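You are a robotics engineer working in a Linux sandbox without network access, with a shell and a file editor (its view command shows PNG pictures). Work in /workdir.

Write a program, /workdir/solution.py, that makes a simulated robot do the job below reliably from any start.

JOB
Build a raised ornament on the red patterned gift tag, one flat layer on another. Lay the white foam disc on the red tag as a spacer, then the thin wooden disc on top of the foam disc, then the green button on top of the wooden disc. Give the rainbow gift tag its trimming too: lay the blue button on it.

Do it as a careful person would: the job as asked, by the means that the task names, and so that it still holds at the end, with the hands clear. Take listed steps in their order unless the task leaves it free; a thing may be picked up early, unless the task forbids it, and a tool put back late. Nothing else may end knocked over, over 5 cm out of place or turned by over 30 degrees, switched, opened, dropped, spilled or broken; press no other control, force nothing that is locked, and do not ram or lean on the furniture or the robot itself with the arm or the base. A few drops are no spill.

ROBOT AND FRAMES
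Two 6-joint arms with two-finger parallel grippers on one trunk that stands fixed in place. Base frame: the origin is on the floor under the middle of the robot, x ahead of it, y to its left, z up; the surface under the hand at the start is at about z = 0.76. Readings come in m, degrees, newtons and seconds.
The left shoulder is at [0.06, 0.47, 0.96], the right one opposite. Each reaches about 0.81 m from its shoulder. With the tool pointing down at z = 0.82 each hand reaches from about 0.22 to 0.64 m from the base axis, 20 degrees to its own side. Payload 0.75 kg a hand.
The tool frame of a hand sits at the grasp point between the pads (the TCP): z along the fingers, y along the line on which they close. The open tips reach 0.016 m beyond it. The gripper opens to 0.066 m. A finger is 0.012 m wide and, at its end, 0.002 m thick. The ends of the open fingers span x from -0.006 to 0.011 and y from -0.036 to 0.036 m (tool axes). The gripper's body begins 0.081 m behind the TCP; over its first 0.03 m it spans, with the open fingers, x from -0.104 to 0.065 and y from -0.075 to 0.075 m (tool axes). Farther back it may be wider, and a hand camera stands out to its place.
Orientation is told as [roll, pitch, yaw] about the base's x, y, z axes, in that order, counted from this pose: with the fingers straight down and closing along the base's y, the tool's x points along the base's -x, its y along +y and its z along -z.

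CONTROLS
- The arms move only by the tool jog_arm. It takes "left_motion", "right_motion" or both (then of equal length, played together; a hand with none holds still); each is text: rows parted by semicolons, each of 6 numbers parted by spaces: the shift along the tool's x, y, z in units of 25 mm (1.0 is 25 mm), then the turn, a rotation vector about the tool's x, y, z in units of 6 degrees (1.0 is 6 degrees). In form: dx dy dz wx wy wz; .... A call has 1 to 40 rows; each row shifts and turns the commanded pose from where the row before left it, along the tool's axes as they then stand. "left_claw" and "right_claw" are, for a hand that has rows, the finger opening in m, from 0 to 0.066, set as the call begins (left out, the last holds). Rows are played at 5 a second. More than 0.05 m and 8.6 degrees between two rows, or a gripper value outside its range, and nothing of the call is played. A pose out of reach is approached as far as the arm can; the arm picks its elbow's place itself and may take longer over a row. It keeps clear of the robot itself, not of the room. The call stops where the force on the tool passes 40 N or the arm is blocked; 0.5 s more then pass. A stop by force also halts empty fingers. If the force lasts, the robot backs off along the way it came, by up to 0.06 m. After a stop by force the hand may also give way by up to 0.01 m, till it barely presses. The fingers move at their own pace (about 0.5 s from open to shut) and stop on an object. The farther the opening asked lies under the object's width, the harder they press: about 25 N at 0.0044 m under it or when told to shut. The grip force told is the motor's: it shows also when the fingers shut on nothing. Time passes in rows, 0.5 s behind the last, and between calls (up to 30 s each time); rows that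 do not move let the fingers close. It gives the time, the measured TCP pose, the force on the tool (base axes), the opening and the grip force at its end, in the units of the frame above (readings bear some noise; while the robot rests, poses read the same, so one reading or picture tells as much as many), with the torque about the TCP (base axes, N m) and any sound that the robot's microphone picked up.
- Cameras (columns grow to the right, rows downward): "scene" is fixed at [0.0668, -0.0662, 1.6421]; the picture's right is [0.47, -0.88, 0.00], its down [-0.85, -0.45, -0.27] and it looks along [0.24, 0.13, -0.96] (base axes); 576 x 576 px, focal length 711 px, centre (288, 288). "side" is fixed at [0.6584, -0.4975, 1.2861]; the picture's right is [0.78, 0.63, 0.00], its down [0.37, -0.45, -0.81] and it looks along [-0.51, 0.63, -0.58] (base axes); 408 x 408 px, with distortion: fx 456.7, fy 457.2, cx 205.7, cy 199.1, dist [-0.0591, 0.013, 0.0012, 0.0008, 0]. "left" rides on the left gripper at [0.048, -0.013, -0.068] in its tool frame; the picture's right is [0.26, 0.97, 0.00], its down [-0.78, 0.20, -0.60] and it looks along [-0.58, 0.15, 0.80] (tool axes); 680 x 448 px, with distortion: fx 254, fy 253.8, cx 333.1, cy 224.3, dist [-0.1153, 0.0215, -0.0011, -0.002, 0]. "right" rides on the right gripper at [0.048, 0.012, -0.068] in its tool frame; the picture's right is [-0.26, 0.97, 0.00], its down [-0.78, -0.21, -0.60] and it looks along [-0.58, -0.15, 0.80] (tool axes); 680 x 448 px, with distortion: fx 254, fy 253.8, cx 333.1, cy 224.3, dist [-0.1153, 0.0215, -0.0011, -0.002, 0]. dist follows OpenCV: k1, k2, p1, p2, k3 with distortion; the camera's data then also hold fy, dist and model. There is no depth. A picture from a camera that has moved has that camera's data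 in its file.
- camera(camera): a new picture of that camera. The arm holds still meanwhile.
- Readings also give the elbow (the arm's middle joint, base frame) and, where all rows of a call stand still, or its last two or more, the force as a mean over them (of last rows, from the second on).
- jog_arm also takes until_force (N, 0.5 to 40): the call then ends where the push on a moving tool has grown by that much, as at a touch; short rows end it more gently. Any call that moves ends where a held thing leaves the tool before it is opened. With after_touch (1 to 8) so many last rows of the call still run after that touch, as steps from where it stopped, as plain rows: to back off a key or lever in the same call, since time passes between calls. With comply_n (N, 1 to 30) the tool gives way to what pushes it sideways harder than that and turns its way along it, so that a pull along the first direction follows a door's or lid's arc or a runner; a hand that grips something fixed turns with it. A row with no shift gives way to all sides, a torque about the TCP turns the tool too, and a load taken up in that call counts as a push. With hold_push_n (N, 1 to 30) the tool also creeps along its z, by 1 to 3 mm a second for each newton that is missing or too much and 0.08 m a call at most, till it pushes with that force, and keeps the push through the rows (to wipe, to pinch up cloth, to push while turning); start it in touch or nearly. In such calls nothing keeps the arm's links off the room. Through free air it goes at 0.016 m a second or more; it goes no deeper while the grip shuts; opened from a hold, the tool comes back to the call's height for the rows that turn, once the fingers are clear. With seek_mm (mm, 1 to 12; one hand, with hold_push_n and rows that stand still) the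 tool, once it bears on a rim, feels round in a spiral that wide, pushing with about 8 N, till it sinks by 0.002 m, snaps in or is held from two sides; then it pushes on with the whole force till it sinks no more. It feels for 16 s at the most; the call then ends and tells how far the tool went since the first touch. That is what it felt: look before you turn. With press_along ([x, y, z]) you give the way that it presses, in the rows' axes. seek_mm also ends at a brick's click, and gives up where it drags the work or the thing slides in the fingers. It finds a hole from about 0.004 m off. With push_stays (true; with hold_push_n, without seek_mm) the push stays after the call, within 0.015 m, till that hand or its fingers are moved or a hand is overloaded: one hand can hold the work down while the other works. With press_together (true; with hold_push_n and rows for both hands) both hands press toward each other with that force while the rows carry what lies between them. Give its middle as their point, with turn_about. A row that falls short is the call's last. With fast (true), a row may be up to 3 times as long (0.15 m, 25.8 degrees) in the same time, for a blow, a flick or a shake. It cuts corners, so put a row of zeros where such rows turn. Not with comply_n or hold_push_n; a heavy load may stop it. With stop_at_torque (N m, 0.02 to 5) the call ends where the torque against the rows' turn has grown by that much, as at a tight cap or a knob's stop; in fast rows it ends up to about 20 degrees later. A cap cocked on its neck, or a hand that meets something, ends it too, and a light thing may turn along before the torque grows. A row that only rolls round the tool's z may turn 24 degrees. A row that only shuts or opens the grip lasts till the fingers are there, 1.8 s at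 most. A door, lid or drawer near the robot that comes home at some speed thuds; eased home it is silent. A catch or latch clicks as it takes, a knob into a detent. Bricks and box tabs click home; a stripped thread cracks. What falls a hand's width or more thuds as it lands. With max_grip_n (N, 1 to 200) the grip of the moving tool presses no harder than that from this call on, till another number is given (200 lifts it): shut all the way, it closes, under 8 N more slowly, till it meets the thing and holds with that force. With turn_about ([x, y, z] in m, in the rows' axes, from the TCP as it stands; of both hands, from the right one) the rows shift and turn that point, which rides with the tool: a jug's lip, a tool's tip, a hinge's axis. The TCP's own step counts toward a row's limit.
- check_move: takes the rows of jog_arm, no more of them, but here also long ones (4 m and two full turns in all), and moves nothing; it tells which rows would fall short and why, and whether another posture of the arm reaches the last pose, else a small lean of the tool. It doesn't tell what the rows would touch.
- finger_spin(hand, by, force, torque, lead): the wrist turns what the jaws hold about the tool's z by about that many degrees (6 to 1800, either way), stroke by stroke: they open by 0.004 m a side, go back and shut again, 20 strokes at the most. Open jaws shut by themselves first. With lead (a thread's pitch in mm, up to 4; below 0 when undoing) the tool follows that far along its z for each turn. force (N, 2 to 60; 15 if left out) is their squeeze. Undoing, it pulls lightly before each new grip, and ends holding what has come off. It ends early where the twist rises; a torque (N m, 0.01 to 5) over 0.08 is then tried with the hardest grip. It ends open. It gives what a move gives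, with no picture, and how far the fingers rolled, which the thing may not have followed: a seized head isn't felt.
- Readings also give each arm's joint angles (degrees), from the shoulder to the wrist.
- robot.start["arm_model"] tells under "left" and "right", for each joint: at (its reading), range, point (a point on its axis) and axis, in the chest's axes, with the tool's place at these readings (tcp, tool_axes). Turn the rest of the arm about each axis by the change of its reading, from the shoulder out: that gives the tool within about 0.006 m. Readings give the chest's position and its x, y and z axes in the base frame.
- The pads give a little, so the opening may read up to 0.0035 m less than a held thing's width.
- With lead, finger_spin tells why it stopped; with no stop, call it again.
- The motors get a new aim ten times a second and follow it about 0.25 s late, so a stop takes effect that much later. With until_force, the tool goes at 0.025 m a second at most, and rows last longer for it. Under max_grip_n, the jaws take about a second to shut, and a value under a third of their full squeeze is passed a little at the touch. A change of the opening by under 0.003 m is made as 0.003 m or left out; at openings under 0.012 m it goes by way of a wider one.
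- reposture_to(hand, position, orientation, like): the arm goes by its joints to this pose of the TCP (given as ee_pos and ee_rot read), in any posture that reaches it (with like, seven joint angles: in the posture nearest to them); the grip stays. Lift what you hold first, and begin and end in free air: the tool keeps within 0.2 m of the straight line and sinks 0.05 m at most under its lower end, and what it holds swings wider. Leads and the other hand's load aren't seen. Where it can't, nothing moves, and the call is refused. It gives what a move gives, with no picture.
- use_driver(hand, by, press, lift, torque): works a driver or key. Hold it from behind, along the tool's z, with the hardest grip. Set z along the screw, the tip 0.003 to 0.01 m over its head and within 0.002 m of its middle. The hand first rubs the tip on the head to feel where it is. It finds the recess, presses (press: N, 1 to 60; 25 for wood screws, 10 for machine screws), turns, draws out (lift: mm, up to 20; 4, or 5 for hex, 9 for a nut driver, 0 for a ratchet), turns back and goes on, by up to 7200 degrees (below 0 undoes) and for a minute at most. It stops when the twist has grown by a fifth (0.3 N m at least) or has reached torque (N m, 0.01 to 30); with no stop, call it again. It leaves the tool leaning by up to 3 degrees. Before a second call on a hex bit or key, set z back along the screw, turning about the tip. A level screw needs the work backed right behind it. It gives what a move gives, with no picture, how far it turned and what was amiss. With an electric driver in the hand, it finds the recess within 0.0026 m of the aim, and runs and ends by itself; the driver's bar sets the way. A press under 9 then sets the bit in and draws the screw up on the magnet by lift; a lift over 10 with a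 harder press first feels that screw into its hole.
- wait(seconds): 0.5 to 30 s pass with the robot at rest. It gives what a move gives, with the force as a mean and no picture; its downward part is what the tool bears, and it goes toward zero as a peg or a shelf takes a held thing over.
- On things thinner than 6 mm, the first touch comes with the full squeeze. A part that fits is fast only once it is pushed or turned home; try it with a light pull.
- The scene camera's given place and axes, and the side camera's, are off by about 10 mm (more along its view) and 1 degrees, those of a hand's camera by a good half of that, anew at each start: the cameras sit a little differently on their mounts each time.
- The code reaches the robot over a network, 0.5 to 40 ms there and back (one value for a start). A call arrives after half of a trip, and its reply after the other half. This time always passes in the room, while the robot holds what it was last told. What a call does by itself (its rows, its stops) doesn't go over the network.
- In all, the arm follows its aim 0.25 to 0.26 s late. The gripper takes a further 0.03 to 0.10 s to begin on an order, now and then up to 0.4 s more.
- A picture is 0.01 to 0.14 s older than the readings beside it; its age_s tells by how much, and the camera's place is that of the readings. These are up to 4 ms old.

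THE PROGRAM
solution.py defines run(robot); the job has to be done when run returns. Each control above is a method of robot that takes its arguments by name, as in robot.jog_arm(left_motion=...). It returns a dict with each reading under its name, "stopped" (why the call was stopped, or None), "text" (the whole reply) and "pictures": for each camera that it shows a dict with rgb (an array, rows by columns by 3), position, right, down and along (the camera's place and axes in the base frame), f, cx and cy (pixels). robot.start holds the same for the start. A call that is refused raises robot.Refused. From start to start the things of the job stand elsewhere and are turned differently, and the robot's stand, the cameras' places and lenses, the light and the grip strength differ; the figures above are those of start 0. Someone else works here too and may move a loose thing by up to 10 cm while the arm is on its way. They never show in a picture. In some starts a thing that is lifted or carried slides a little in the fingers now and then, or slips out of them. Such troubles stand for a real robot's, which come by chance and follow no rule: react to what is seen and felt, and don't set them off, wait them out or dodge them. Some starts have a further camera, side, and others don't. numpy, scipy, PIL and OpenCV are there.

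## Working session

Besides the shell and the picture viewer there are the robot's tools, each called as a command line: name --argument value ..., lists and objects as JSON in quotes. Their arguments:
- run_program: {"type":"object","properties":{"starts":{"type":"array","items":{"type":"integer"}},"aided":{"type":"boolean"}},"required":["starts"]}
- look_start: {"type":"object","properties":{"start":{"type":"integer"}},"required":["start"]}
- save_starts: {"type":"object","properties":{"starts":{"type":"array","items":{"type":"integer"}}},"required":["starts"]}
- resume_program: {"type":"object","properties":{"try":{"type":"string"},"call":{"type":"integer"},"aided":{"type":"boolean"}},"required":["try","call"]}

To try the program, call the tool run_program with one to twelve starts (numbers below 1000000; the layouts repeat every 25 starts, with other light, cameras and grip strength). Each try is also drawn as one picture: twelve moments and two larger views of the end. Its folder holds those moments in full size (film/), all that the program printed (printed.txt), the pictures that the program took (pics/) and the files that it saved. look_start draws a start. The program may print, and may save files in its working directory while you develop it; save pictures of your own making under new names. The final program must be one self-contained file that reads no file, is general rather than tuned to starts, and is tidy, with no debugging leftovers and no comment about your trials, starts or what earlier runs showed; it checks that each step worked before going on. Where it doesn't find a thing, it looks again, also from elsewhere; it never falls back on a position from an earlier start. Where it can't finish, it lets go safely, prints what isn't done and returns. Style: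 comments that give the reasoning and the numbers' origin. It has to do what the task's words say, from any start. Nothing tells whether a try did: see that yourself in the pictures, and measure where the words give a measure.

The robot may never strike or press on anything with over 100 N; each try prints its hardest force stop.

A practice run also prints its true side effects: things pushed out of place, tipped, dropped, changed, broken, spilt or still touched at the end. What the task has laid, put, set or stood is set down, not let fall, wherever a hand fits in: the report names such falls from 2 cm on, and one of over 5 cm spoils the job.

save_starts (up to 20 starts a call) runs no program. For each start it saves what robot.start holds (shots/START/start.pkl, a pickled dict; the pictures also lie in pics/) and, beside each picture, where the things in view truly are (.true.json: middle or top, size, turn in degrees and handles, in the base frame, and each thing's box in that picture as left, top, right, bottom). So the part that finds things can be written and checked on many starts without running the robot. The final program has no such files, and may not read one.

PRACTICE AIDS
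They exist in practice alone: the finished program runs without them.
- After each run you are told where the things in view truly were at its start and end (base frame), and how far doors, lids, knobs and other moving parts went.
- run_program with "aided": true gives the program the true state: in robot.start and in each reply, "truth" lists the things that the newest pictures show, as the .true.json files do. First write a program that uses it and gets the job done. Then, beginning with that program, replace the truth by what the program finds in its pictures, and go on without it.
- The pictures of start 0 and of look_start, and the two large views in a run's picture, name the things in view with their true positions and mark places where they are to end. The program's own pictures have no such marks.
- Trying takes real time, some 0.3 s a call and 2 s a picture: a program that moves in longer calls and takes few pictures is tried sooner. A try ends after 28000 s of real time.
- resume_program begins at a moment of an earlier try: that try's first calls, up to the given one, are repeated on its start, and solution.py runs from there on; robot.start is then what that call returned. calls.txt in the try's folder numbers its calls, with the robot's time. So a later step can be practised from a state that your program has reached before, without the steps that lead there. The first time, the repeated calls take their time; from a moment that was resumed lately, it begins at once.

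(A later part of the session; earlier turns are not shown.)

run_program --starts '[5,7,8,9,13,19]' --aided true

```text
start 5: the program ran to its end; ended at 248 s after 156 calls; force stops 0; side effects: none; picture: runs/013_start5/film.png
truly, at the start (base frame, m): spare dauber foam middle [0.449, -0.116, 0.763], turned -129.0 degrees; red gift tag middle [0.356, -0.099, 0.76], turned -152.0 degrees; wooden disc middle [0.437, 0.051, 0.762], turned 156.0 degrees; green button middle [0.342, -0.212, 0.761], turned 50.0 degrees; blue button middle [0.42, 0.201, 0.761], turned -9.0 degrees; rainbow gift tag middle [0.31, 0.173, 0.761], turned -48.0 degrees; green blank tag middle [0.555, 0.412, 0.76], turned -96.0 degrees; white blank tag middle [0.705, 0.218, 0.76], turned -87.0 degrees; cream blank tag middle [0.7, 0.292, 0.76], turned -94.0 degrees; clear mounting tape middle [0.726, 0.149, 0.765], turned -90.0 degrees; blue blank tag middle [0.56, 0.488, 0.76], turned -85.0 degrees; brown blank tag middle [0.708, 0.368, 0.76], turned -88.0 degrees; craft mat middle [0.665, -0.05, 0.761], turned -90.0 degrees; gem picker pen middle [0.561, -0.31, 0.765], turned 83.0 degrees; pink ink pad lid middle [0.685, 0.46, 0.774], turned -86.0 degrees; pink ink pad middle [0.685, 0.46, 0.767], turned -86.0 degrees
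truly, at the end (base frame, m): spare dauber foam middle [0.357, -0.1, 0.764], turned -120.0 degrees; red gift tag middle [0.356, -0.099, 0.76], turned -152.0 degrees; wooden disc middle [0.354, -0.102, 0.769], turned 152.0 degrees; green button middle [0.353, -0.104, 0.773], turned 59.0 degrees; blue button middle [0.309, 0.176, 0.764], turned -23.0 degrees; rainbow gift tag middle [0.31, 0.173, 0.761], turned -48.0 degrees; steel tweezers middle [0.562, -0.368, 0.764], turned 177.0 degrees; tweezer leg middle [0.571, -0.363, 0.764], turned to -0.0 degrees (shut 0.0, open 5.0); gem picker pen middle [0.561, -0.31, 0.765], turned 83.0 degrees; gold gem box lid middle [0.673, -0.425, 0.776], turned to -0.0 degrees (shut 0.0, open 150.0); gold gem box middle [0.675, -0.425, 0.768], turned -104.0 degrees; glue cap middle [0.665, -0.29, 0.77], turned -90.0 degrees; cream blank tag middle [0.7, 0.292, 0.76], turned -94.0 degrees; triangular gem tray middle [0.735, -0.343, 0.764], turned -78.0 degrees; silver gem box lid middle [0.743, -0.428, 0.776], turned to -0.0 degrees (shut 0.0, open 150.0); embossing folder lid middle [0.589, -0.754, 0.798], turned to -0.0 degrees (shut 0.0, open 115.0)
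truly, parts that move: tweezer leg turns from 0 (shut) to 5 (open) degrees: -0 at the start, -0 to -0 on the way, -0 at the end; silver gem box lid turns from 0 (shut) to 150 (open) degrees: -0 at the start, -0 to -0 on the way, -0 at the end; gold gem box lid turns from 0 (shut) to 150 (open) degrees: -0 at the start, -0 to -0 on the way, -0 at the end; embossing folder lid turns from 0 (shut) to 115 (open) degrees: -0 at the start, -0 to -0 on the way, -0 at the end
cpu 36 s

start 7: the program ran to its end; ended at 283 s after 189 calls; force stops 0; side effects: none; picture: runs/013_start7/film.png
truly, at the start (base frame, m): spare dauber foam middle [0.336, -0.043, 0.763], turned 151.0 degrees; red gift tag middle [0.364, -0.166, 0.76], turned 38.0 degrees; wooden disc middle [0.406, -0.073, 0.762], turned 116.0 degrees; green button middle [0.447, -0.198, 0.761], turned 41.0 degrees; blue button middle [0.422, -0.041, 0.761], turned -119.0 degrees; rainbow gift tag middle [0.366, 0.045, 0.761], turned -46.0 degrees; gem picker pen middle [0.562, -0.309, 0.765], turned 83.0 degrees; tweezer leg middle [0.571, -0.363, 0.764], turned to -0.0 degrees (shut 0.0, open 5.0); steel tweezers middle [0.562, -0.367, 0.764], turned 177.0 degrees; glue cap middle [0.665, -0.29, 0.77], turned -90.0 degrees; craft mat middle [0.665, -0.05, 0.761], turned -90.0 degrees; gold gem box lid middle [0.673, -0.425, 0.776], turned to -0.0 degrees (shut 0.0, open 150.0); gold gem box middle [0.675, -0.425, 0.768], turned -104.0 degrees; gold glitter word middle [0.72, -0.2, 0.763], turned -90.0 degrees; triangular gem tray middle [0.735, -0.343, 0.764], turned -78.0 degrees; vellum backing middle [0.72, 0.06, 0.762], turned -90.0 degrees
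truly, at the end (base frame, m): spare dauber foam middle [0.363, -0.168, 0.764], turned 142.0 degrees; red gift tag middle [0.364, -0.166, 0.76], turned 38.0 degrees; wooden disc middle [0.362, -0.167, 0.769], turned 112.0 degrees; green button middle [0.361, -0.169, 0.773], turned 59.0 degrees; blue button middle [0.366, 0.045, 0.764], turned -109.0 degrees; rainbow gift tag middle [0.367, 0.044, 0.761], turned -46.0 degrees; green blank tag middle [0.555, 0.412, 0.76], turned -96.0 degrees; blue blank tag middle [0.56, 0.488, 0.76], turned -85.0 degrees; steel tweezers middle [0.562, -0.367, 0.764], turned 177.0 degrees; tweezer leg middle [0.571, -0.363, 0.764], turned to -0.0 degrees (shut 0.0, open 5.0); gem picker pen middle [0.562, -0.309, 0.765], turned 83.0 degrees; gold gem box lid middle [0.673, -0.425, 0.776], turned to -0.0 degrees (shut 0.0, open 150.0); gold gem box middle [0.675, -0.425, 0.768], turned -104.0 degrees; pink ink pad middle [0.685, 0.46, 0.767], turned -86.0 degrees; glue cap middle [0.665, -0.29, 0.77], turned -90.0 degrees; brown blank tag middle [0.708, 0.368, 0.76], turned -88.0 degrees
truly, parts that move: tweezer leg turns from 0 (shut) to 5 (open) degrees: -0 at the start, -0 to -0 on the way, -0 at the end; gold gem box lid turns from 0 (shut) to 150 (open) degrees: -0 at the start, -0 to -0 on the way, -0 at the end
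cpu 38 s

start 8: the program ran to its end; ended at 257 s after 167 calls; force stops 0; side effects: none; picture: runs/013_start8/film.png
truly, at the start (base frame, m): spare dauber foam middle [0.449, -0.046, 0.763], turned 162.0 degrees; red gift tag middle [0.341, -0.019, 0.76], turned -90.0 degrees; wooden disc middle [0.455, -0.002, 0.762], turned -164.0 degrees; green button middle [0.467, -0.132, 0.761], turned 104.0 degrees; blue button middle [0.451, 0.172, 0.761], turned 104.0 degrees; rainbow gift tag middle [0.314, 0.12, 0.761], turned -179.0 degrees; gem picker pen middle [0.611, -0.31, 0.765], turned 83.0 degrees; tweezer leg middle [0.621, -0.363, 0.764], turned to -0.0 degrees (shut 0.0, open 5.0); steel tweezers middle [0.612, -0.368, 0.764], turned 177.0 degrees; craft mat middle [0.715, -0.05, 0.761], turned -90.0 degrees; glue cap middle [0.715, -0.29, 0.77], turned -90.0 degrees; craft glue bottle middle [0.774, -0.08, 0.774], turned -90.0 degrees; gold glitter word middle [0.77, -0.2, 0.763], turned -90.0 degrees
truly, at the end (base frame, m): spare dauber foam middle [0.342, -0.021, 0.764], turned 173.0 degrees; red gift tag middle [0.341, -0.019, 0.76], turned -90.0 degrees; wooden disc middle [0.341, -0.021, 0.769], turned -154.0 degrees; green button middle [0.341, -0.022, 0.773], turned 123.0 degrees; blue button middle [0.317, 0.121, 0.764], turned 86.0 degrees; rainbow gift tag middle [0.314, 0.12, 0.761], turned -179.0 degrees; steel tweezers middle [0.612, -0.368, 0.764], turned 177.0 degrees; tweezer leg middle [0.621, -0.363, 0.764], turned to -0.0 degrees (shut 0.0, open 5.0); gem picker pen middle [0.611, -0.31, 0.765], turned 83.0 degrees; gold gem box lid middle [0.723, -0.425, 0.776], turned to -0.0 degrees (shut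 0.0, open 150.0); gold gem box middle [0.725, -0.425, 0.768], turned -104.0 degrees; glue cap middle [0.715, -0.29, 0.77], turned -90.0 degrees
truly, parts that move: tweezer leg turns from 0 (shut) to 5 (open) degrees: -0 at the start, -0 to -0 on the way, -0 at the end; gold gem box lid turns from 0 (shut) to 150 (open) degrees: -0 at the start, -0 to -0 on the way, -0 at the end
cpu 37 s

start 9: the program ran to its end; ended at 275 s after 176 calls; force stops 0; side effects: none; picture: runs/013_start9/film.png
truly, at the start (base frame, m): spare dauber foam middle [0.404, -0.002, 0.763], turned -83.0 degrees; red gift tag middle [0.28, -0.07, 0.76], turned 69.0 degrees; wooden disc middle [0.462, 0.026, 0.762], turned -99.0 degrees; green button middle [0.429, -0.122, 0.761], turned -144.0 degrees; blue button middle [0.429, 0.182, 0.761], turned 20.0 degrees; rainbow gift tag middle [0.286, 0.106, 0.761], turned 154.0 degrees; green blank tag middle [0.555, 0.412, 0.76], turned -96.0 degrees; gem picker pen middle [0.562, -0.309, 0.765], turned 83.0 degrees; tweezer leg middle [0.571, -0.363, 0.764], turned to -0.0 degrees (shut 0.0, open 5.0); white blank tag middle [0.705, 0.218, 0.76], turned -87.0 degrees; steel tweezers middle [0.562, -0.367, 0.764], turned 177.0 degrees; cream blank tag middle [0.7, 0.292, 0.76], turned -94.0 degrees; craft mat middle [0.665, -0.05, 0.761], turned -90.0 degrees; clear mounting tape middle [0.726, 0.149, 0.765], turned -90.0 degrees; glue cap middle [0.665, -0.29, 0.77], turned -90.0 degrees; brown blank tag middle [0.708, 0.368, 0.76], turned -88.0 degrees
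truly, at the end (base frame, m): spare dauber foam middle [0.281, -0.068, 0.764], turned -91.0 degrees; red gift tag middle [0.28, -0.07, 0.76], turned 69.0 degrees; wooden disc middle [0.281, -0.068, 0.769], turned -118.0 degrees; green button middle [0.281, -0.068, 0.773], turned -127.0 degrees; blue button middle [0.287, 0.109, 0.764], turned -4.0 degrees; rainbow gift tag middle [0.286, 0.106, 0.761], turned 154.0 degrees; steel tweezers middle [0.562, -0.367, 0.764], turned 177.0 degrees; tweezer leg middle [0.571, -0.363, 0.764], turned to -0.0 degrees (shut 0.0, open 5.0); gem picker pen middle [0.562, -0.309, 0.765], turned 83.0 degrees; gold gem box lid middle [0.673, -0.425, 0.776], turned to -0.0 degrees (shut 0.0, open 150.0); gold gem box middle [0.675, -0.425, 0.768], turned -104.0 degrees; glue cap middle [0.665, -0.29, 0.77], turned -90.0 degrees; triangular gem tray middle [0.735, -0.343, 0.764], turned -78.0 degrees; silver gem box lid middle [0.743, -0.428, 0.776], turned to -0.0 degrees (shut 0.0, open 150.0); silver gem box middle [0.745, -0.428, 0.768], turned -84.0 degrees; embossing folder lid middle [0.589, -0.754, 0.798], turned to -0.0 degrees (shut 0.0, open 115.0)
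truly, parts that move: tweezer leg turns from 0 (shut) to 5 (open) degrees: -0 at the start, -0 to -0 on the way, -0 at the end; gold gem box lid turns from 0 (shut) to 150 (open) degrees: -0 at the start, -0 to -0 on the way, -0 at the end; silver gem box lid turns from 0 (shut) to 150 (open) degrees: -0 at the start, -0 to -0 on the way, -0 at the end; embossing folder lid turns from 0 (shut) to 115 (open) degrees: -0 at the start, -0 to -0 on the way, -0 at the end
cpu 36 s

start 13: the program ran to its end; ended at 243 s after 156 calls; force stops 0; side effects: none; picture: runs/013_start13/film.png
truly, at the start (base frame, m): spare dauber foam middle [0.511, -0.174, 0.763], turned -177.0 degrees; red gift tag middle [0.418, -0.031, 0.76], turned -57.0 degrees; wooden disc middle [0.455, 0.077, 0.762], turned -84.0 degrees; green button middle [0.551, -0.209, 0.761], turned 179.0 degrees; blue button middle [0.424, 0.067, 0.761], turned 91.0 degrees; rainbow gift tag middle [0.485, 0.171, 0.761], turned 60.0 degrees; green blank tag middle [0.655, 0.412, 0.76], turned -96.0 degrees; gem picker pen middle [0.661, -0.31, 0.765], turned 83.0 degrees
truly, at the end (base frame, m): spare dauber foam middle [0.418, -0.032, 0.764], turned -163.0 degrees; red gift tag middle [0.418, -0.031, 0.76], turned -57.0 degrees; wooden disc middle [0.419, -0.032, 0.769], turned -100.0 degrees; green button middle [0.419, -0.033, 0.773], turned -158.0 degrees; blue button middle [0.483, 0.172, 0.764], turned 103.0 degrees; rainbow gift tag middle [0.485, 0.171, 0.761], turned 60.0 degrees; green blank tag middle [0.655, 0.412, 0.76], turned -96.0 degrees; blue blank tag middle [0.66, 0.488, 0.76], turned -85.0 degrees; steel tweezers middle [0.662, -0.368, 0.764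], turned 177.0 degrees; tweezer leg middle [0.671, -0.363, 0.764], turned to -0.0 degrees (shut 0.0, open 5.0); gem picker pen middle [0.661, -0.31, 0.765], turned 83.0 degrees; embossing heat tool middle [0.659, 0.687, 0.787], turned -82.0 degrees
truly, parts that move: tweezer leg turns from 0 (shut) to 5 (open) degrees: -0 at the start, -0 to -0 on the way, -0 at the end; gold gem box lid turns from 0 (shut) to 150 (open) degrees: -0 at the start, -0 to -0 on the way, -0 at the end
cpu 35 s

start 19: the program ran to its end; ended at 324 s after 210 calls; force stops 0; side effects: none; picture: runs/013_start19/film.png
truly, at the start (base frame, m): spare dauber foam middle [0.442, -0.15, 0.763], turned 23.0 degrees; red gift tag middle [0.318, 0.008, 0.76], turned 4.0 degrees; wooden disc middle [0.441, -0.077, 0.762], turned 33.0 degrees; green button middle [0.497, 0.044, 0.761], turned -83.0 degrees; blue button middle [0.444, 0.056, 0.761], turned -34.0 degrees; rainbow gift tag middle [0.457, 0.197, 0.761], turned 176.0 degrees; gem picker pen middle [0.611, -0.26, 0.765], turned 83.0 degrees; tweezer leg middle [0.621, -0.313, 0.764], turned to -0.0 degrees (shut 0.0, open 5.0); steel tweezers middle [0.612, -0.318, 0.764], turned 177.0 degrees; glue cap middle [0.715, -0.24, 0.77], turned -90.0 degrees
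truly, at the end (base frame, m): spare dauber foam middle [0.318, 0.006, 0.764], turned 38.0 degrees; red gift tag middle [0.318, 0.008, 0.76], turned 4.0 degrees; wooden disc middle [0.319, 0.004, 0.769], turned 49.0 degrees; green button middle [0.318, 0.005, 0.773], turned -104.0 degrees; blue button middle [0.453, 0.197, 0.764], turned -21.0 degrees; rainbow gift tag middle [0.457, 0.197, 0.761], turned 176.0 degrees; green blank tag middle [0.605, 0.462, 0.76], turned -96.0 degrees; steel tweezers middle [0.612, -0.318, 0.764], turned 177.0 degrees; tweezer leg middle [0.621, -0.313, 0.764], turned to -0.0 degrees (shut 0.0, open 5.0); gem picker pen middle [0.611, -0.26, 0.765], turned 83.0 degrees; gold gem box lid middle [0.723, -0.375, 0.776], turned to -0.0 degrees (shut 0.0, open 150.0); gold gem box middle [0.725, -0.375, 0.768], turned -104.0 degrees; embossing folder lid middle [0.639, -0.704, 0.798], turned to -0.0 degrees (shut 0.0, open 115.0); pink ink pad lid middle [0.735, 0.51, 0.774], turned -86.0 degrees; press bed middle [0.64, -0.705, 0.791], slid to 0.0 (shut 0.0, open 0.21); pink ink pad middle [0.735, 0.51, 0.767], turned -86.0 degrees
truly, parts that move: tweezer leg turns from 0 (shut) to 5 (open) degrees: -0 at the start, -0 to -0 on the way, -0 at the end; gold gem box lid turns from 0 (shut) to 150 (open) degrees: -0 at the start, -0 to -0 on the way, -0 at the end; embossing folder lid turns from 0 (shut) to 115 (open) degrees: -0 at the start, -0 to -0 on the way, -0 at the end; press bed slides from 0 (shut) to 210 (open) mm: 0 at the start, 0 to 0 on the way, 0 at the end
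cpu 37 s
```

```bash
cd /workdir; ls; wc -l src/*.py solution.py; cat src/p0_head.py src/p1_view.py
```

```text
__pycache__
dev
pics
runs
shots
solution.py
src
src_v1
start0
   100 src/p0_head.py
   268 src/p1_view.py
   139 src/p2_find.py
   180 src/p3_arm.py
   474 src/p4_job.py
  1214 solution.py
  2375 total
"""Stack foam disc, wooden disc and green button on the red gift tag, and lay the blue button on the rainbow tag.

The things are 3 to 7 mm thick, while the arms' readings are off by millimetres and degrees. So all is measured
in the pictures: each hand camera is placed against its own fingertips, and each of its pictures is laid over the
scene camera's picture of the table, which tells where the hand truly is. The last millimetres down are felt.
"""
import copy
import itertools
from collections import namedtuple

import cv2
import numpy as np
from scipy import ndimage
from scipy.optimize import least_squares
from scipy.spatial.transform import Rotation

MM = 0.001
TABLE = 0.76            # height of the table top, from the task
MAT = 2 * MM            # thickness of the dark craft mat
AREA = (0.19, 0.80, -0.45, 0.45)    # x and y range of the table that the scene camera shows
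DISC_AREA = (0.20, 0.68, -0.38, 0.38)       # the part of it that the hands can work in

# Colours are told as log ratios (brightness, red/green, green/blue) less those of the table's wood in the same
# picture, which takes out exposure and colour cast. The ranges span matt to glossy, with a margin.
Disc = namedtuple("Disc", "name radius height grip rim low high")
FOAM = Disc("white foam disc", 15 * MM, 7 * MM, 4, 0.4, (-0.35, -0.19, -0.32), (0.9, -0.05, -0.12))
WOOD = Disc("wooden disc", 12.5 * MM, 4 * MM, 20, 0.1, (-0.6, -0.04, -0.06), (0.5, 0.10, 0.14))
GREEN = Disc("green button", 8 * MM, 3 * MM, 20, 0.6, (-1.2, -0.85, -0.19), (0.3, -0.19, 0.22))
BLUE = Disc("blue button", 8 * MM, 3 * MM, 20, 0.6, (-1.2, -0.62, -0.90), (0.3, -0.14, -0.33))
DISCS = (FOAM, WOOD, GREEN, BLUE)

# A tag is a rectangle with two cut corners. Its tints (red/green, green/blue) run from the square end to the cut end.
Tag = namedtuple("Tag", "name length width cut height tints")
RED = Tag("red gift tag", 127 * MM, 70 * MM, 20 * MM, 0.4 * MM, ((0.7, -0.36), (0.7, -0.36)))
RAINBOW = Tag("rainbow gift tag", 109 * MM, 60 * MM, 16 * MM, 3 * MM,
              ((0.15, -0.48), (0.05, -0.44), (-0.14, -0.25), (-0.16, -0.17), (-0.11, -0.15), (-0.04, -0.13),
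               (0.17, -0.24), (0.21, -0.30)))
TAGS = (RED, RAINBOW)

STEPS = ((FOAM, RED), (WOOD, FOAM), (GREEN, WOOD), (BLUE, RAINBOW))    # what goes on what, in the order asked

# A fingertip in the tool frame, measured from the fingers' outlines in the hand cameras: its end edge runs along x,
# and the slopes tell how its two long edges spread (x, y outward) for each metre back from the end.
TIP_Z, TIP_NEAR, TIP_FAR, TIP_THICK = 16 * MM, 9.3 * MM, -0.45 * MM, 2 * MM
SLOPE_NEAR, SLOPE_FAR = (0.206, 0.435), (-0.350, 0.097)
OPEN = 0.066

UP = np.array([0.0, 0.0, 1.0])
STRAIGHT_DOWN = np.diag([-1.0, 1.0, -1.0])      # the tool's axes at zero roll, pitch and yaw


# ---------------------------------------------------------------- poses

def pose_of(position, axes):
    pose = np.eye(4)
    pose[:3, :3], pose[:3, 3] = axes, position
    return pose


def apply(pose, points):
    return np.asarray(points) @ pose[:3, :3].T + pose[:3, 3]


def nudged(pose, change):
    """The pose shifted by change[:3] and turned about its own origin by the rotation vector change[3:]."""
    return pose_of(pose[:3, 3] + change[:3], Rotation.from_rotvec(change[3:]).as_matrix() @ pose[:3, :3])


def difference(pose, other):
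    """The change for which nudged(other, change) is pose."""
    return np.r_[pose[:3, 3] - other[:3, 3], Rotation.from_matrix(pose[:3, :3] @ other[:3, :3].T).as_rotvec()]


def shifted(pose, shift):
    return pose_of(pose[:3, 3] + shift, pose[:3, :3])


def square_axes(axes):
    """The true rotation nearest to axes that were told rounded."""
    u, _, v = np.linalg.svd(axes)
    return u @ v


def spread(metres, degrees):
    return np.r_[[metres] * 3, [np.radians(degrees)] * 3]


def circle(count):
    angles = np.arange(count) * 2 * np.pi / count
    return np.c_[np.cos(angles), np.sin(angles)]


def heading(yaw):
    return np.array([np.cos(yaw), np.sin(yaw), 0.0])


def apart(a, b):
    """Distance seen from above."""
    return float(np.hypot(a[0] - b[0], a[1] - b[1]))


# ---------------------------------------------------------------- pictures

def told_pose(picture):
    return pose_of(picture["position"], square_axes(np.array([picture[k] for k in ("right", "down", "along")]).T))


def to_pixels(picture, points):
    """Pixel places of points in the camera's frame; far-off directions are cut, as the lens model folds back there."""
    depth = np.maximum(points[..., 2], np.hypot(points[..., 0], points[..., 1]) / 2.4 + 1e-6)
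    x, y = points[..., 0] / depth, points[..., 1] / depth
    k1, k2, p1, p2, k3 = (float(k) for k in picture.get("dist", (0,) * 5))
    r2 = x * x + y * y
    gain = 1 + r2 * (k1 + r2 * (k2 + r2 * k3))
    u = picture["f"] * (x * gain + 2 * p1 * x * y + p2 * (r2 + 2 * x * x)) + picture["cx"]
    v = picture.get("fy", picture["f"]) * (y * gain + p1 * (r2 + 2 * y * y) + 2 * p2 * x * y) + picture["cy"]
    return np.stack([u, v], -1) - 0.5


def sample(image, pixels):
    return ndimage.map_coordinates(image, [pixels[..., 1], pixels[..., 0]], order=1, mode="nearest")


def blur(image, sigma):
    return cv2.GaussianBlur(image, (0, 0), sigma)


def shrink(mask, cells):
    kernel = np.ones((2 * cells + 1,) * 2, np.uint8)
    return cv2.erode(mask.astype(np.uint8), kernel, borderValue=0) > 0


def grid(area, step, height):
    """Points of a level grid, rows along y and columns along x."""
    x, y = np.meshgrid(np.arange(area[0], area[1], step), np.arange(area[2], area[3], step))
    return np.dstack([x, y, np.full_like(x, height)]).astype(np.float32)


def around(place, reach):
    return place[0] - reach, place[0] + reach, place[1] - reach, place[1] + reach


def is_dark(colour):
    """Dark and without a tint: the robot, or the mat."""
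    return (colour[..., 0] < -0.55) & (np.hypot(colour[..., 1] + 0.1, colour[..., 2] + 0.2) < 0.25)


class View:
    """A picture with the pose of its camera, its colours against the table's, and a mask of the usable pixels."""

    def __init__(self, picture):
        self.picture = picture
        self.pose = told_pose(picture)
        rgb = picture["rgb"].astype(np.float32) + 12        # the 12 calms the grain in dark parts
        logs = np.log(rgb)
        colour = np.dstack([np.log(rgb.mean(2)), logs[..., 0] - logs[..., 1], logs[..., 1] - logs[..., 2]])
        some = cv2.blur(colour, (5, 5))[::4, ::4].reshape(-1, 3)
        bright = some[:, 0] > np.percentile(some[:, 0], 95) - 0.6
        woody = bright & (abs(some[:, 1] - 0.17) < 0.25) & (abs(some[:, 2] - 0.35) < 0.27)
        self.colour = colour - np.median(some[woody if woody.sum() > 100 else bright], 0)
        self.usable = shrink(np.ones(rgb.shape[:2], bool), 2).astype(np.uint8)

    def pixels(self, points):
        points = np.asarray(points)
        return to_pixels(self.picture, apply(np.linalg.inv(self.pose).astype(points.dtype), points))

    def cover(self, points, margin=4):
        """Marks the outline of a convex body, given by its corner points, as not showing the table."""
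        outline = cv2.convexHull(np.round(self.pixels(points)).astype(np.int32))
        cv2.fillConvexPoly(self.usable, outline, 0)
        cv2.polylines(self.usable, [outline], True, 0, 2 * margin)

    def without(self, points):
        """A copy of the view with that body covered."""
        view = copy.copy(self)
        view.usable = self.usable.copy()
        view.cover(points, 2)
        return view

    def from_above(self, points, step):
        """The colours at the points of a grid, and which of them are seen, at 17 degrees to the table or steeper."""
        pixels = self.pixels(points).astype(np.float32)
        distance = np.linalg.norm(points - self.pose[:3, 3].astype(np.float32), axis=-1)
        seen = cv2.remap(self.usable, pixels, None, cv2.INTER_NEAREST) > 0
        seen &= self.pose[2, 3] - points[..., 2] > 0.3 * distance
        source = self.colour
        if seen.any():
            pixels_a_cell = step * self.picture["f"] / np.median(distance[seen])
            if pixels_a_cell > 1.3:
                source = blur(source, 0.4 * pixels_a_cell)
        return cv2.remap(source, pixels, None, cv2.INTER_LINEAR, borderMode=cv2.BORDER_REPLICATE), seen


# ---------------------------------------------------------------- the hand camera against its fingers

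def finger_edges(gap):
    """Points on the three straight edges of each fingertip's outline, with the edges' directions and the side."""
    far = np.array([TIP_FAR, gap / 2, TIP_Z])
    near = np.array([TIP_NEAR, gap / 2, TIP_Z])
    outer = near + [0, TIP_THICK, 0]
    length = 28 * MM                                        # farther back the finger is rounded
    lines = ((far + np.r_[SLOPE_FAR, -1] * length, far, np.linspace(0, 0.93, 14)),
             (far, near, np.linspace(0.2, 0.8, 6)),
             (outer, outer + np.r_[SLOPE_NEAR, -1] * length, np.linspace(0.08, 1, 14)))
    rows = [np.r_[(a + (b - a) * t) * (1, side, 1), (b - a) * (1, side, 1), side]
            for side in (-1, 1) for a, b, parts in lines for t in parts]
    rows = np.array(rows)
    return rows[:, :3], rows[:, 3:6], rows[:, 6]


def finger_outline(picture, mount, gap):
    """Pixel places of the edge points and the normals that point away from the finger."""
    points, directions, sides = finger_edges(gap)
    to_camera = np.linalg.inv(mount)
    pixels = to_pixels(picture, apply(to_camera, points))
    along = to_pixels(picture, apply(to_camera, points + 0.01 * directions)) - pixels
    along /= np.linalg.norm(along, axis=1, keepdims=True)
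    return pixels, np.c_[along[:, 1], -along[:, 0]] * sides[:, None]


def fit_mount(shots, nominal):
    """The camera's pose in the tool frame from (picture, gap) pairs, and the share of edge points that fit it."""
    greys = [np.sqrt(picture["rgb"].astype(np.float32).mean(2) + 4) for picture, _ in shots]
    # The camera sits some 5 mm off its told place: first try all shifts up to 20 mm for the strongest outline.
    steps = np.arange(-19.5, 20, 1.5) * MM
    shifts = np.array(np.meshgrid(steps, steps, steps)).reshape(3, -1).T
    contrast = 0
    for (picture, gap), grey in zip(shots, greys):
        normals = finger_outline(picture, nominal, gap)[1]
        pixels = to_pixels(picture, apply(np.linalg.inv(nominal), finger_edges(gap)[0] - shifts[:, None]))
        soft = blur(grey, 2)
        contrast = contrast + (sample(soft, pixels + 4 * normals) - sample(soft, pixels - 4 * normals)).mean(1)
    change = np.r_[shifts[contrast.argmax()], 0, 0, 0]
    for reach in (8, 4, 2):
        offsets = np.arange(-reach, reach + 0.1, 0.25)
        found = []
        for (picture, gap), grey in zip(shots, greys):
            pixels, normals = finger_outline(picture, nudged(nominal, change), gap)
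            profiles = sample(grey, pixels[:, None] + normals[:, None] * offsets[:, None])
            rise = ndimage.gaussian_filter1d(profiles, 3, axis=1, order=1)
            # A finger in front of the dark mat has no edge; such points are left out.
            found.append((pixels + normals * offsets[rise.argmax(1), None], rise.max(1) > 0.08))

        def misses(trial):
            parts = []
            for (picture, gap), (edges, clear) in zip(shots, found):
                pixels, normals = finger_outline(picture, nudged(nominal, trial), gap)
                parts.append(((edges - pixels) * normals).sum(1) * clear)
            return np.r_[np.concatenate(parts), 0.3 * trial / spread(6 * MM, 0.6)]

        fit = least_squares(misses, change, loss="cauchy", f_scale=0.3, x_scale=spread(MM, 0.6))
        change = fit.x
    fitting = (abs(fit.fun[:-6]) < 0.7) & np.concatenate([clear for _, clear in found])
    return nudged(nominal, change), fitting.mean()


def cover_fingers(view, tool, gap):
    """Masks both fingers, slice by slice; from 30 mm behind the tip on they bulge outward."""
    def slice_at(back, side):
        bulge = 0.9 * max(0.0, back - 30 * MM)
        near, far = TIP_NEAR + SLOPE_NEAR[0] * back, TIP_FAR + SLOPE_FAR[0] * back
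        inner, outer = gap / 2 + SLOPE_FAR[1] * back, gap / 2 + TIP_THICK + SLOPE_NEAR[1] * back + bulge
        return [(x, side * y, TIP_Z - back) for x, y in
                ((far, inner), (near, inner), (near + 0.3 * bulge, outer), (far, outer))]

    for side in (-1, 1):
        for back in np.arange(0, 70, 5) * MM:
            view.cover(apply(tool, slice_at(back, side) + slice_at(back + 5 * MM, side)))


# ---------------------------------------------------------------- the hand camera against the table

def detail(colour, seen):
    """The fine pattern of a top view at an even contrast: wood grain counts, soft shadows and gloss do not."""
    weight = seen.astype(np.float32)[..., None]

    def mean(values, sigma):
        return blur(values * weight, sigma).reshape(values.shape) / (blur(weight, sigma)[..., None] + 1e-6)

    pattern = mean(colour, 1.0) - mean(colour, 3.5)
    strength = mean((pattern ** 2).sum(2, keepdims=True), 5.0)
    return pattern * weight / np.sqrt(strength + 0.02 ** 2), shrink(seen, 3)


class TableMap:
    """The scene camera's picture, used as a map on which the hand cameras' pictures are placed."""

    def __init__(self, view):
        self.view = view

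    def ground(self, camera, step):
        """A grid on the table and on the mat, as far as a camera at that pose sees it well."""
        height = camera[2, 3] - TABLE
        x0, x1, y0, y1 = around(camera[:3, 3] + 0.8 * height * camera[:3, 2], min(2.2 * height, 0.35))
        points = grid((max(x0, AREA[0]), max(x1, AREA[0] + 0.1), y0, y1), step, TABLE)
        colour, seen = self.view.from_above(points, step)
        points[..., 2] += MAT * (blur(is_dark(colour).astype(np.float32), 3 * MM / step) > 0.4)
        return points

    def search(self, view, tool):
        """A first pose for the view: the best match among turns of up to 7.5 degrees about the tool's TCP."""
        step, slack = 5 * MM, 12                            # the scene camera may be off by 50 mm on the table
        points = self.ground(view.pose, step)
        pattern, known = detail(*self.view.from_above(points, step))
        pattern = np.pad(pattern * known[..., None], ((slack, slack), (slack, slack), (0, 0)))
        mount = np.linalg.inv(tool) @ view.pose
        best, best_pose = -np.inf, view.pose
        turns = np.radians(np.arange(-7.5, 8, 3))
        for turn in np.array(np.meshgrid(turns, turns, turns)).reshape(3, -1).T:
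            view.pose = nudged(tool, np.r_[0, 0, 0, turn]) @ mount
            own, seen = detail(*view.from_above(points, step))
            own *= seen[..., None]
            match = cv2.matchTemplate(pattern, own, cv2.TM_CCORR) / np.sqrt((own ** 2).sum() + 1)
            if match.max() > best:
                row, column = np.unravel_index(match.argmax(), match.shape)
                best, best_pose = match.max(), shifted(view.pose, np.array([column - slack, row - slack, 0]) * step)
        view.pose = best_pose

    def equations(self, view, points, step):
        """Normal equations for changes of (the view's pose, the scene camera's pose), and the patterns' likeness."""
        own, seen = detail(*view.from_above(points, step))
        mapped, known = detail(*self.view.from_above(points, step))
        both = seen & known
        if both.sum() < 200:
            return np.zeros((12, 12)), np.zeros(12), 0.0
        dot = [blur((a * b).sum(2), 6)[both] for a, b in ((own, mapped), (own, own), (mapped, mapped))]
        likeness = dot[0] / np.sqrt(dot[1] * dot[2] + 1e-6)
        slope_y, slope_x = (slope[both] for slope in np.gradient((own + mapped) / 2, step, axis=(0, 1)))
        columns = []
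        for camera, sign in ((view.pose, 1), (self.view.pose, -1)):
            # How the pattern slides over the table when that camera is shifted or turned.
            ray = (points[both] - camera[:3, 3])[:, None]
            slope = np.stack([slope_x, slope_y, -(slope_x * ray[..., 0] + slope_y * ray[..., 1]) / ray[..., 2]], -1)
            columns += [sign * slope, sign * np.cross(ray, slope)]
        jacobian = np.concatenate(columns, -1).reshape(-1, 12)
        miss = (own - mapped)[both]
        # Patches that differ (a thing moved, or stands high) count little; about 20 cells share one error.
        weight = np.repeat(np.clip(likeness, 0.05, 1) ** 2 / (1 + (miss ** 2).sum(1)) / 20, 3)
        weighted = jacobian.T * weight
        return weighted @ jacobian, weighted @ miss.ravel(), float(likeness.mean())

    def place(self, views, doubts):
        """Refines the poses of the views, coarse to fine; returns how well each matches the map, from 0 to 1.

        doubts(poses) gives what speaks against the poses (the views', then the scene camera's), in standard
        deviations.
        """
        everyone = list(views) + [self.view]
        size = 6 * len(everyone)
        for step, rounds in ((4 * MM, 5), (2 * MM, 4), (1.3 * MM, 3)):
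            grounds = [self.ground(view.pose, step) for view in views]
            for _ in range(rounds):
                def doubts_after(change):
                    return doubts([nudged(view.pose, part) for view, part in zip(everyone, change.reshape(-1, 6))])

                now = doubts_after(np.zeros(size))
                slopes = np.array([(doubts_after(1e-6 * unit) - now) / 1e-6 for unit in np.eye(size)])
                matrix, vector, likeness = slopes @ slopes.T, -slopes @ now, []
                for i, (view, points) in enumerate(zip(views, grounds)):
                    block, part, alike = self.equations(view, points, step)
                    index = np.r_[6 * i:6 * i + 6, size - 6:size]
                    matrix[np.ix_(index, index)] += block
                    vector[index] += part
                    likeness.append(alike)
                for view, change in zip(everyone, np.linalg.solve(matrix, vector).reshape(-1, 6)):
                    view.pose = nudged(view.pose, change)
        return likeness
```

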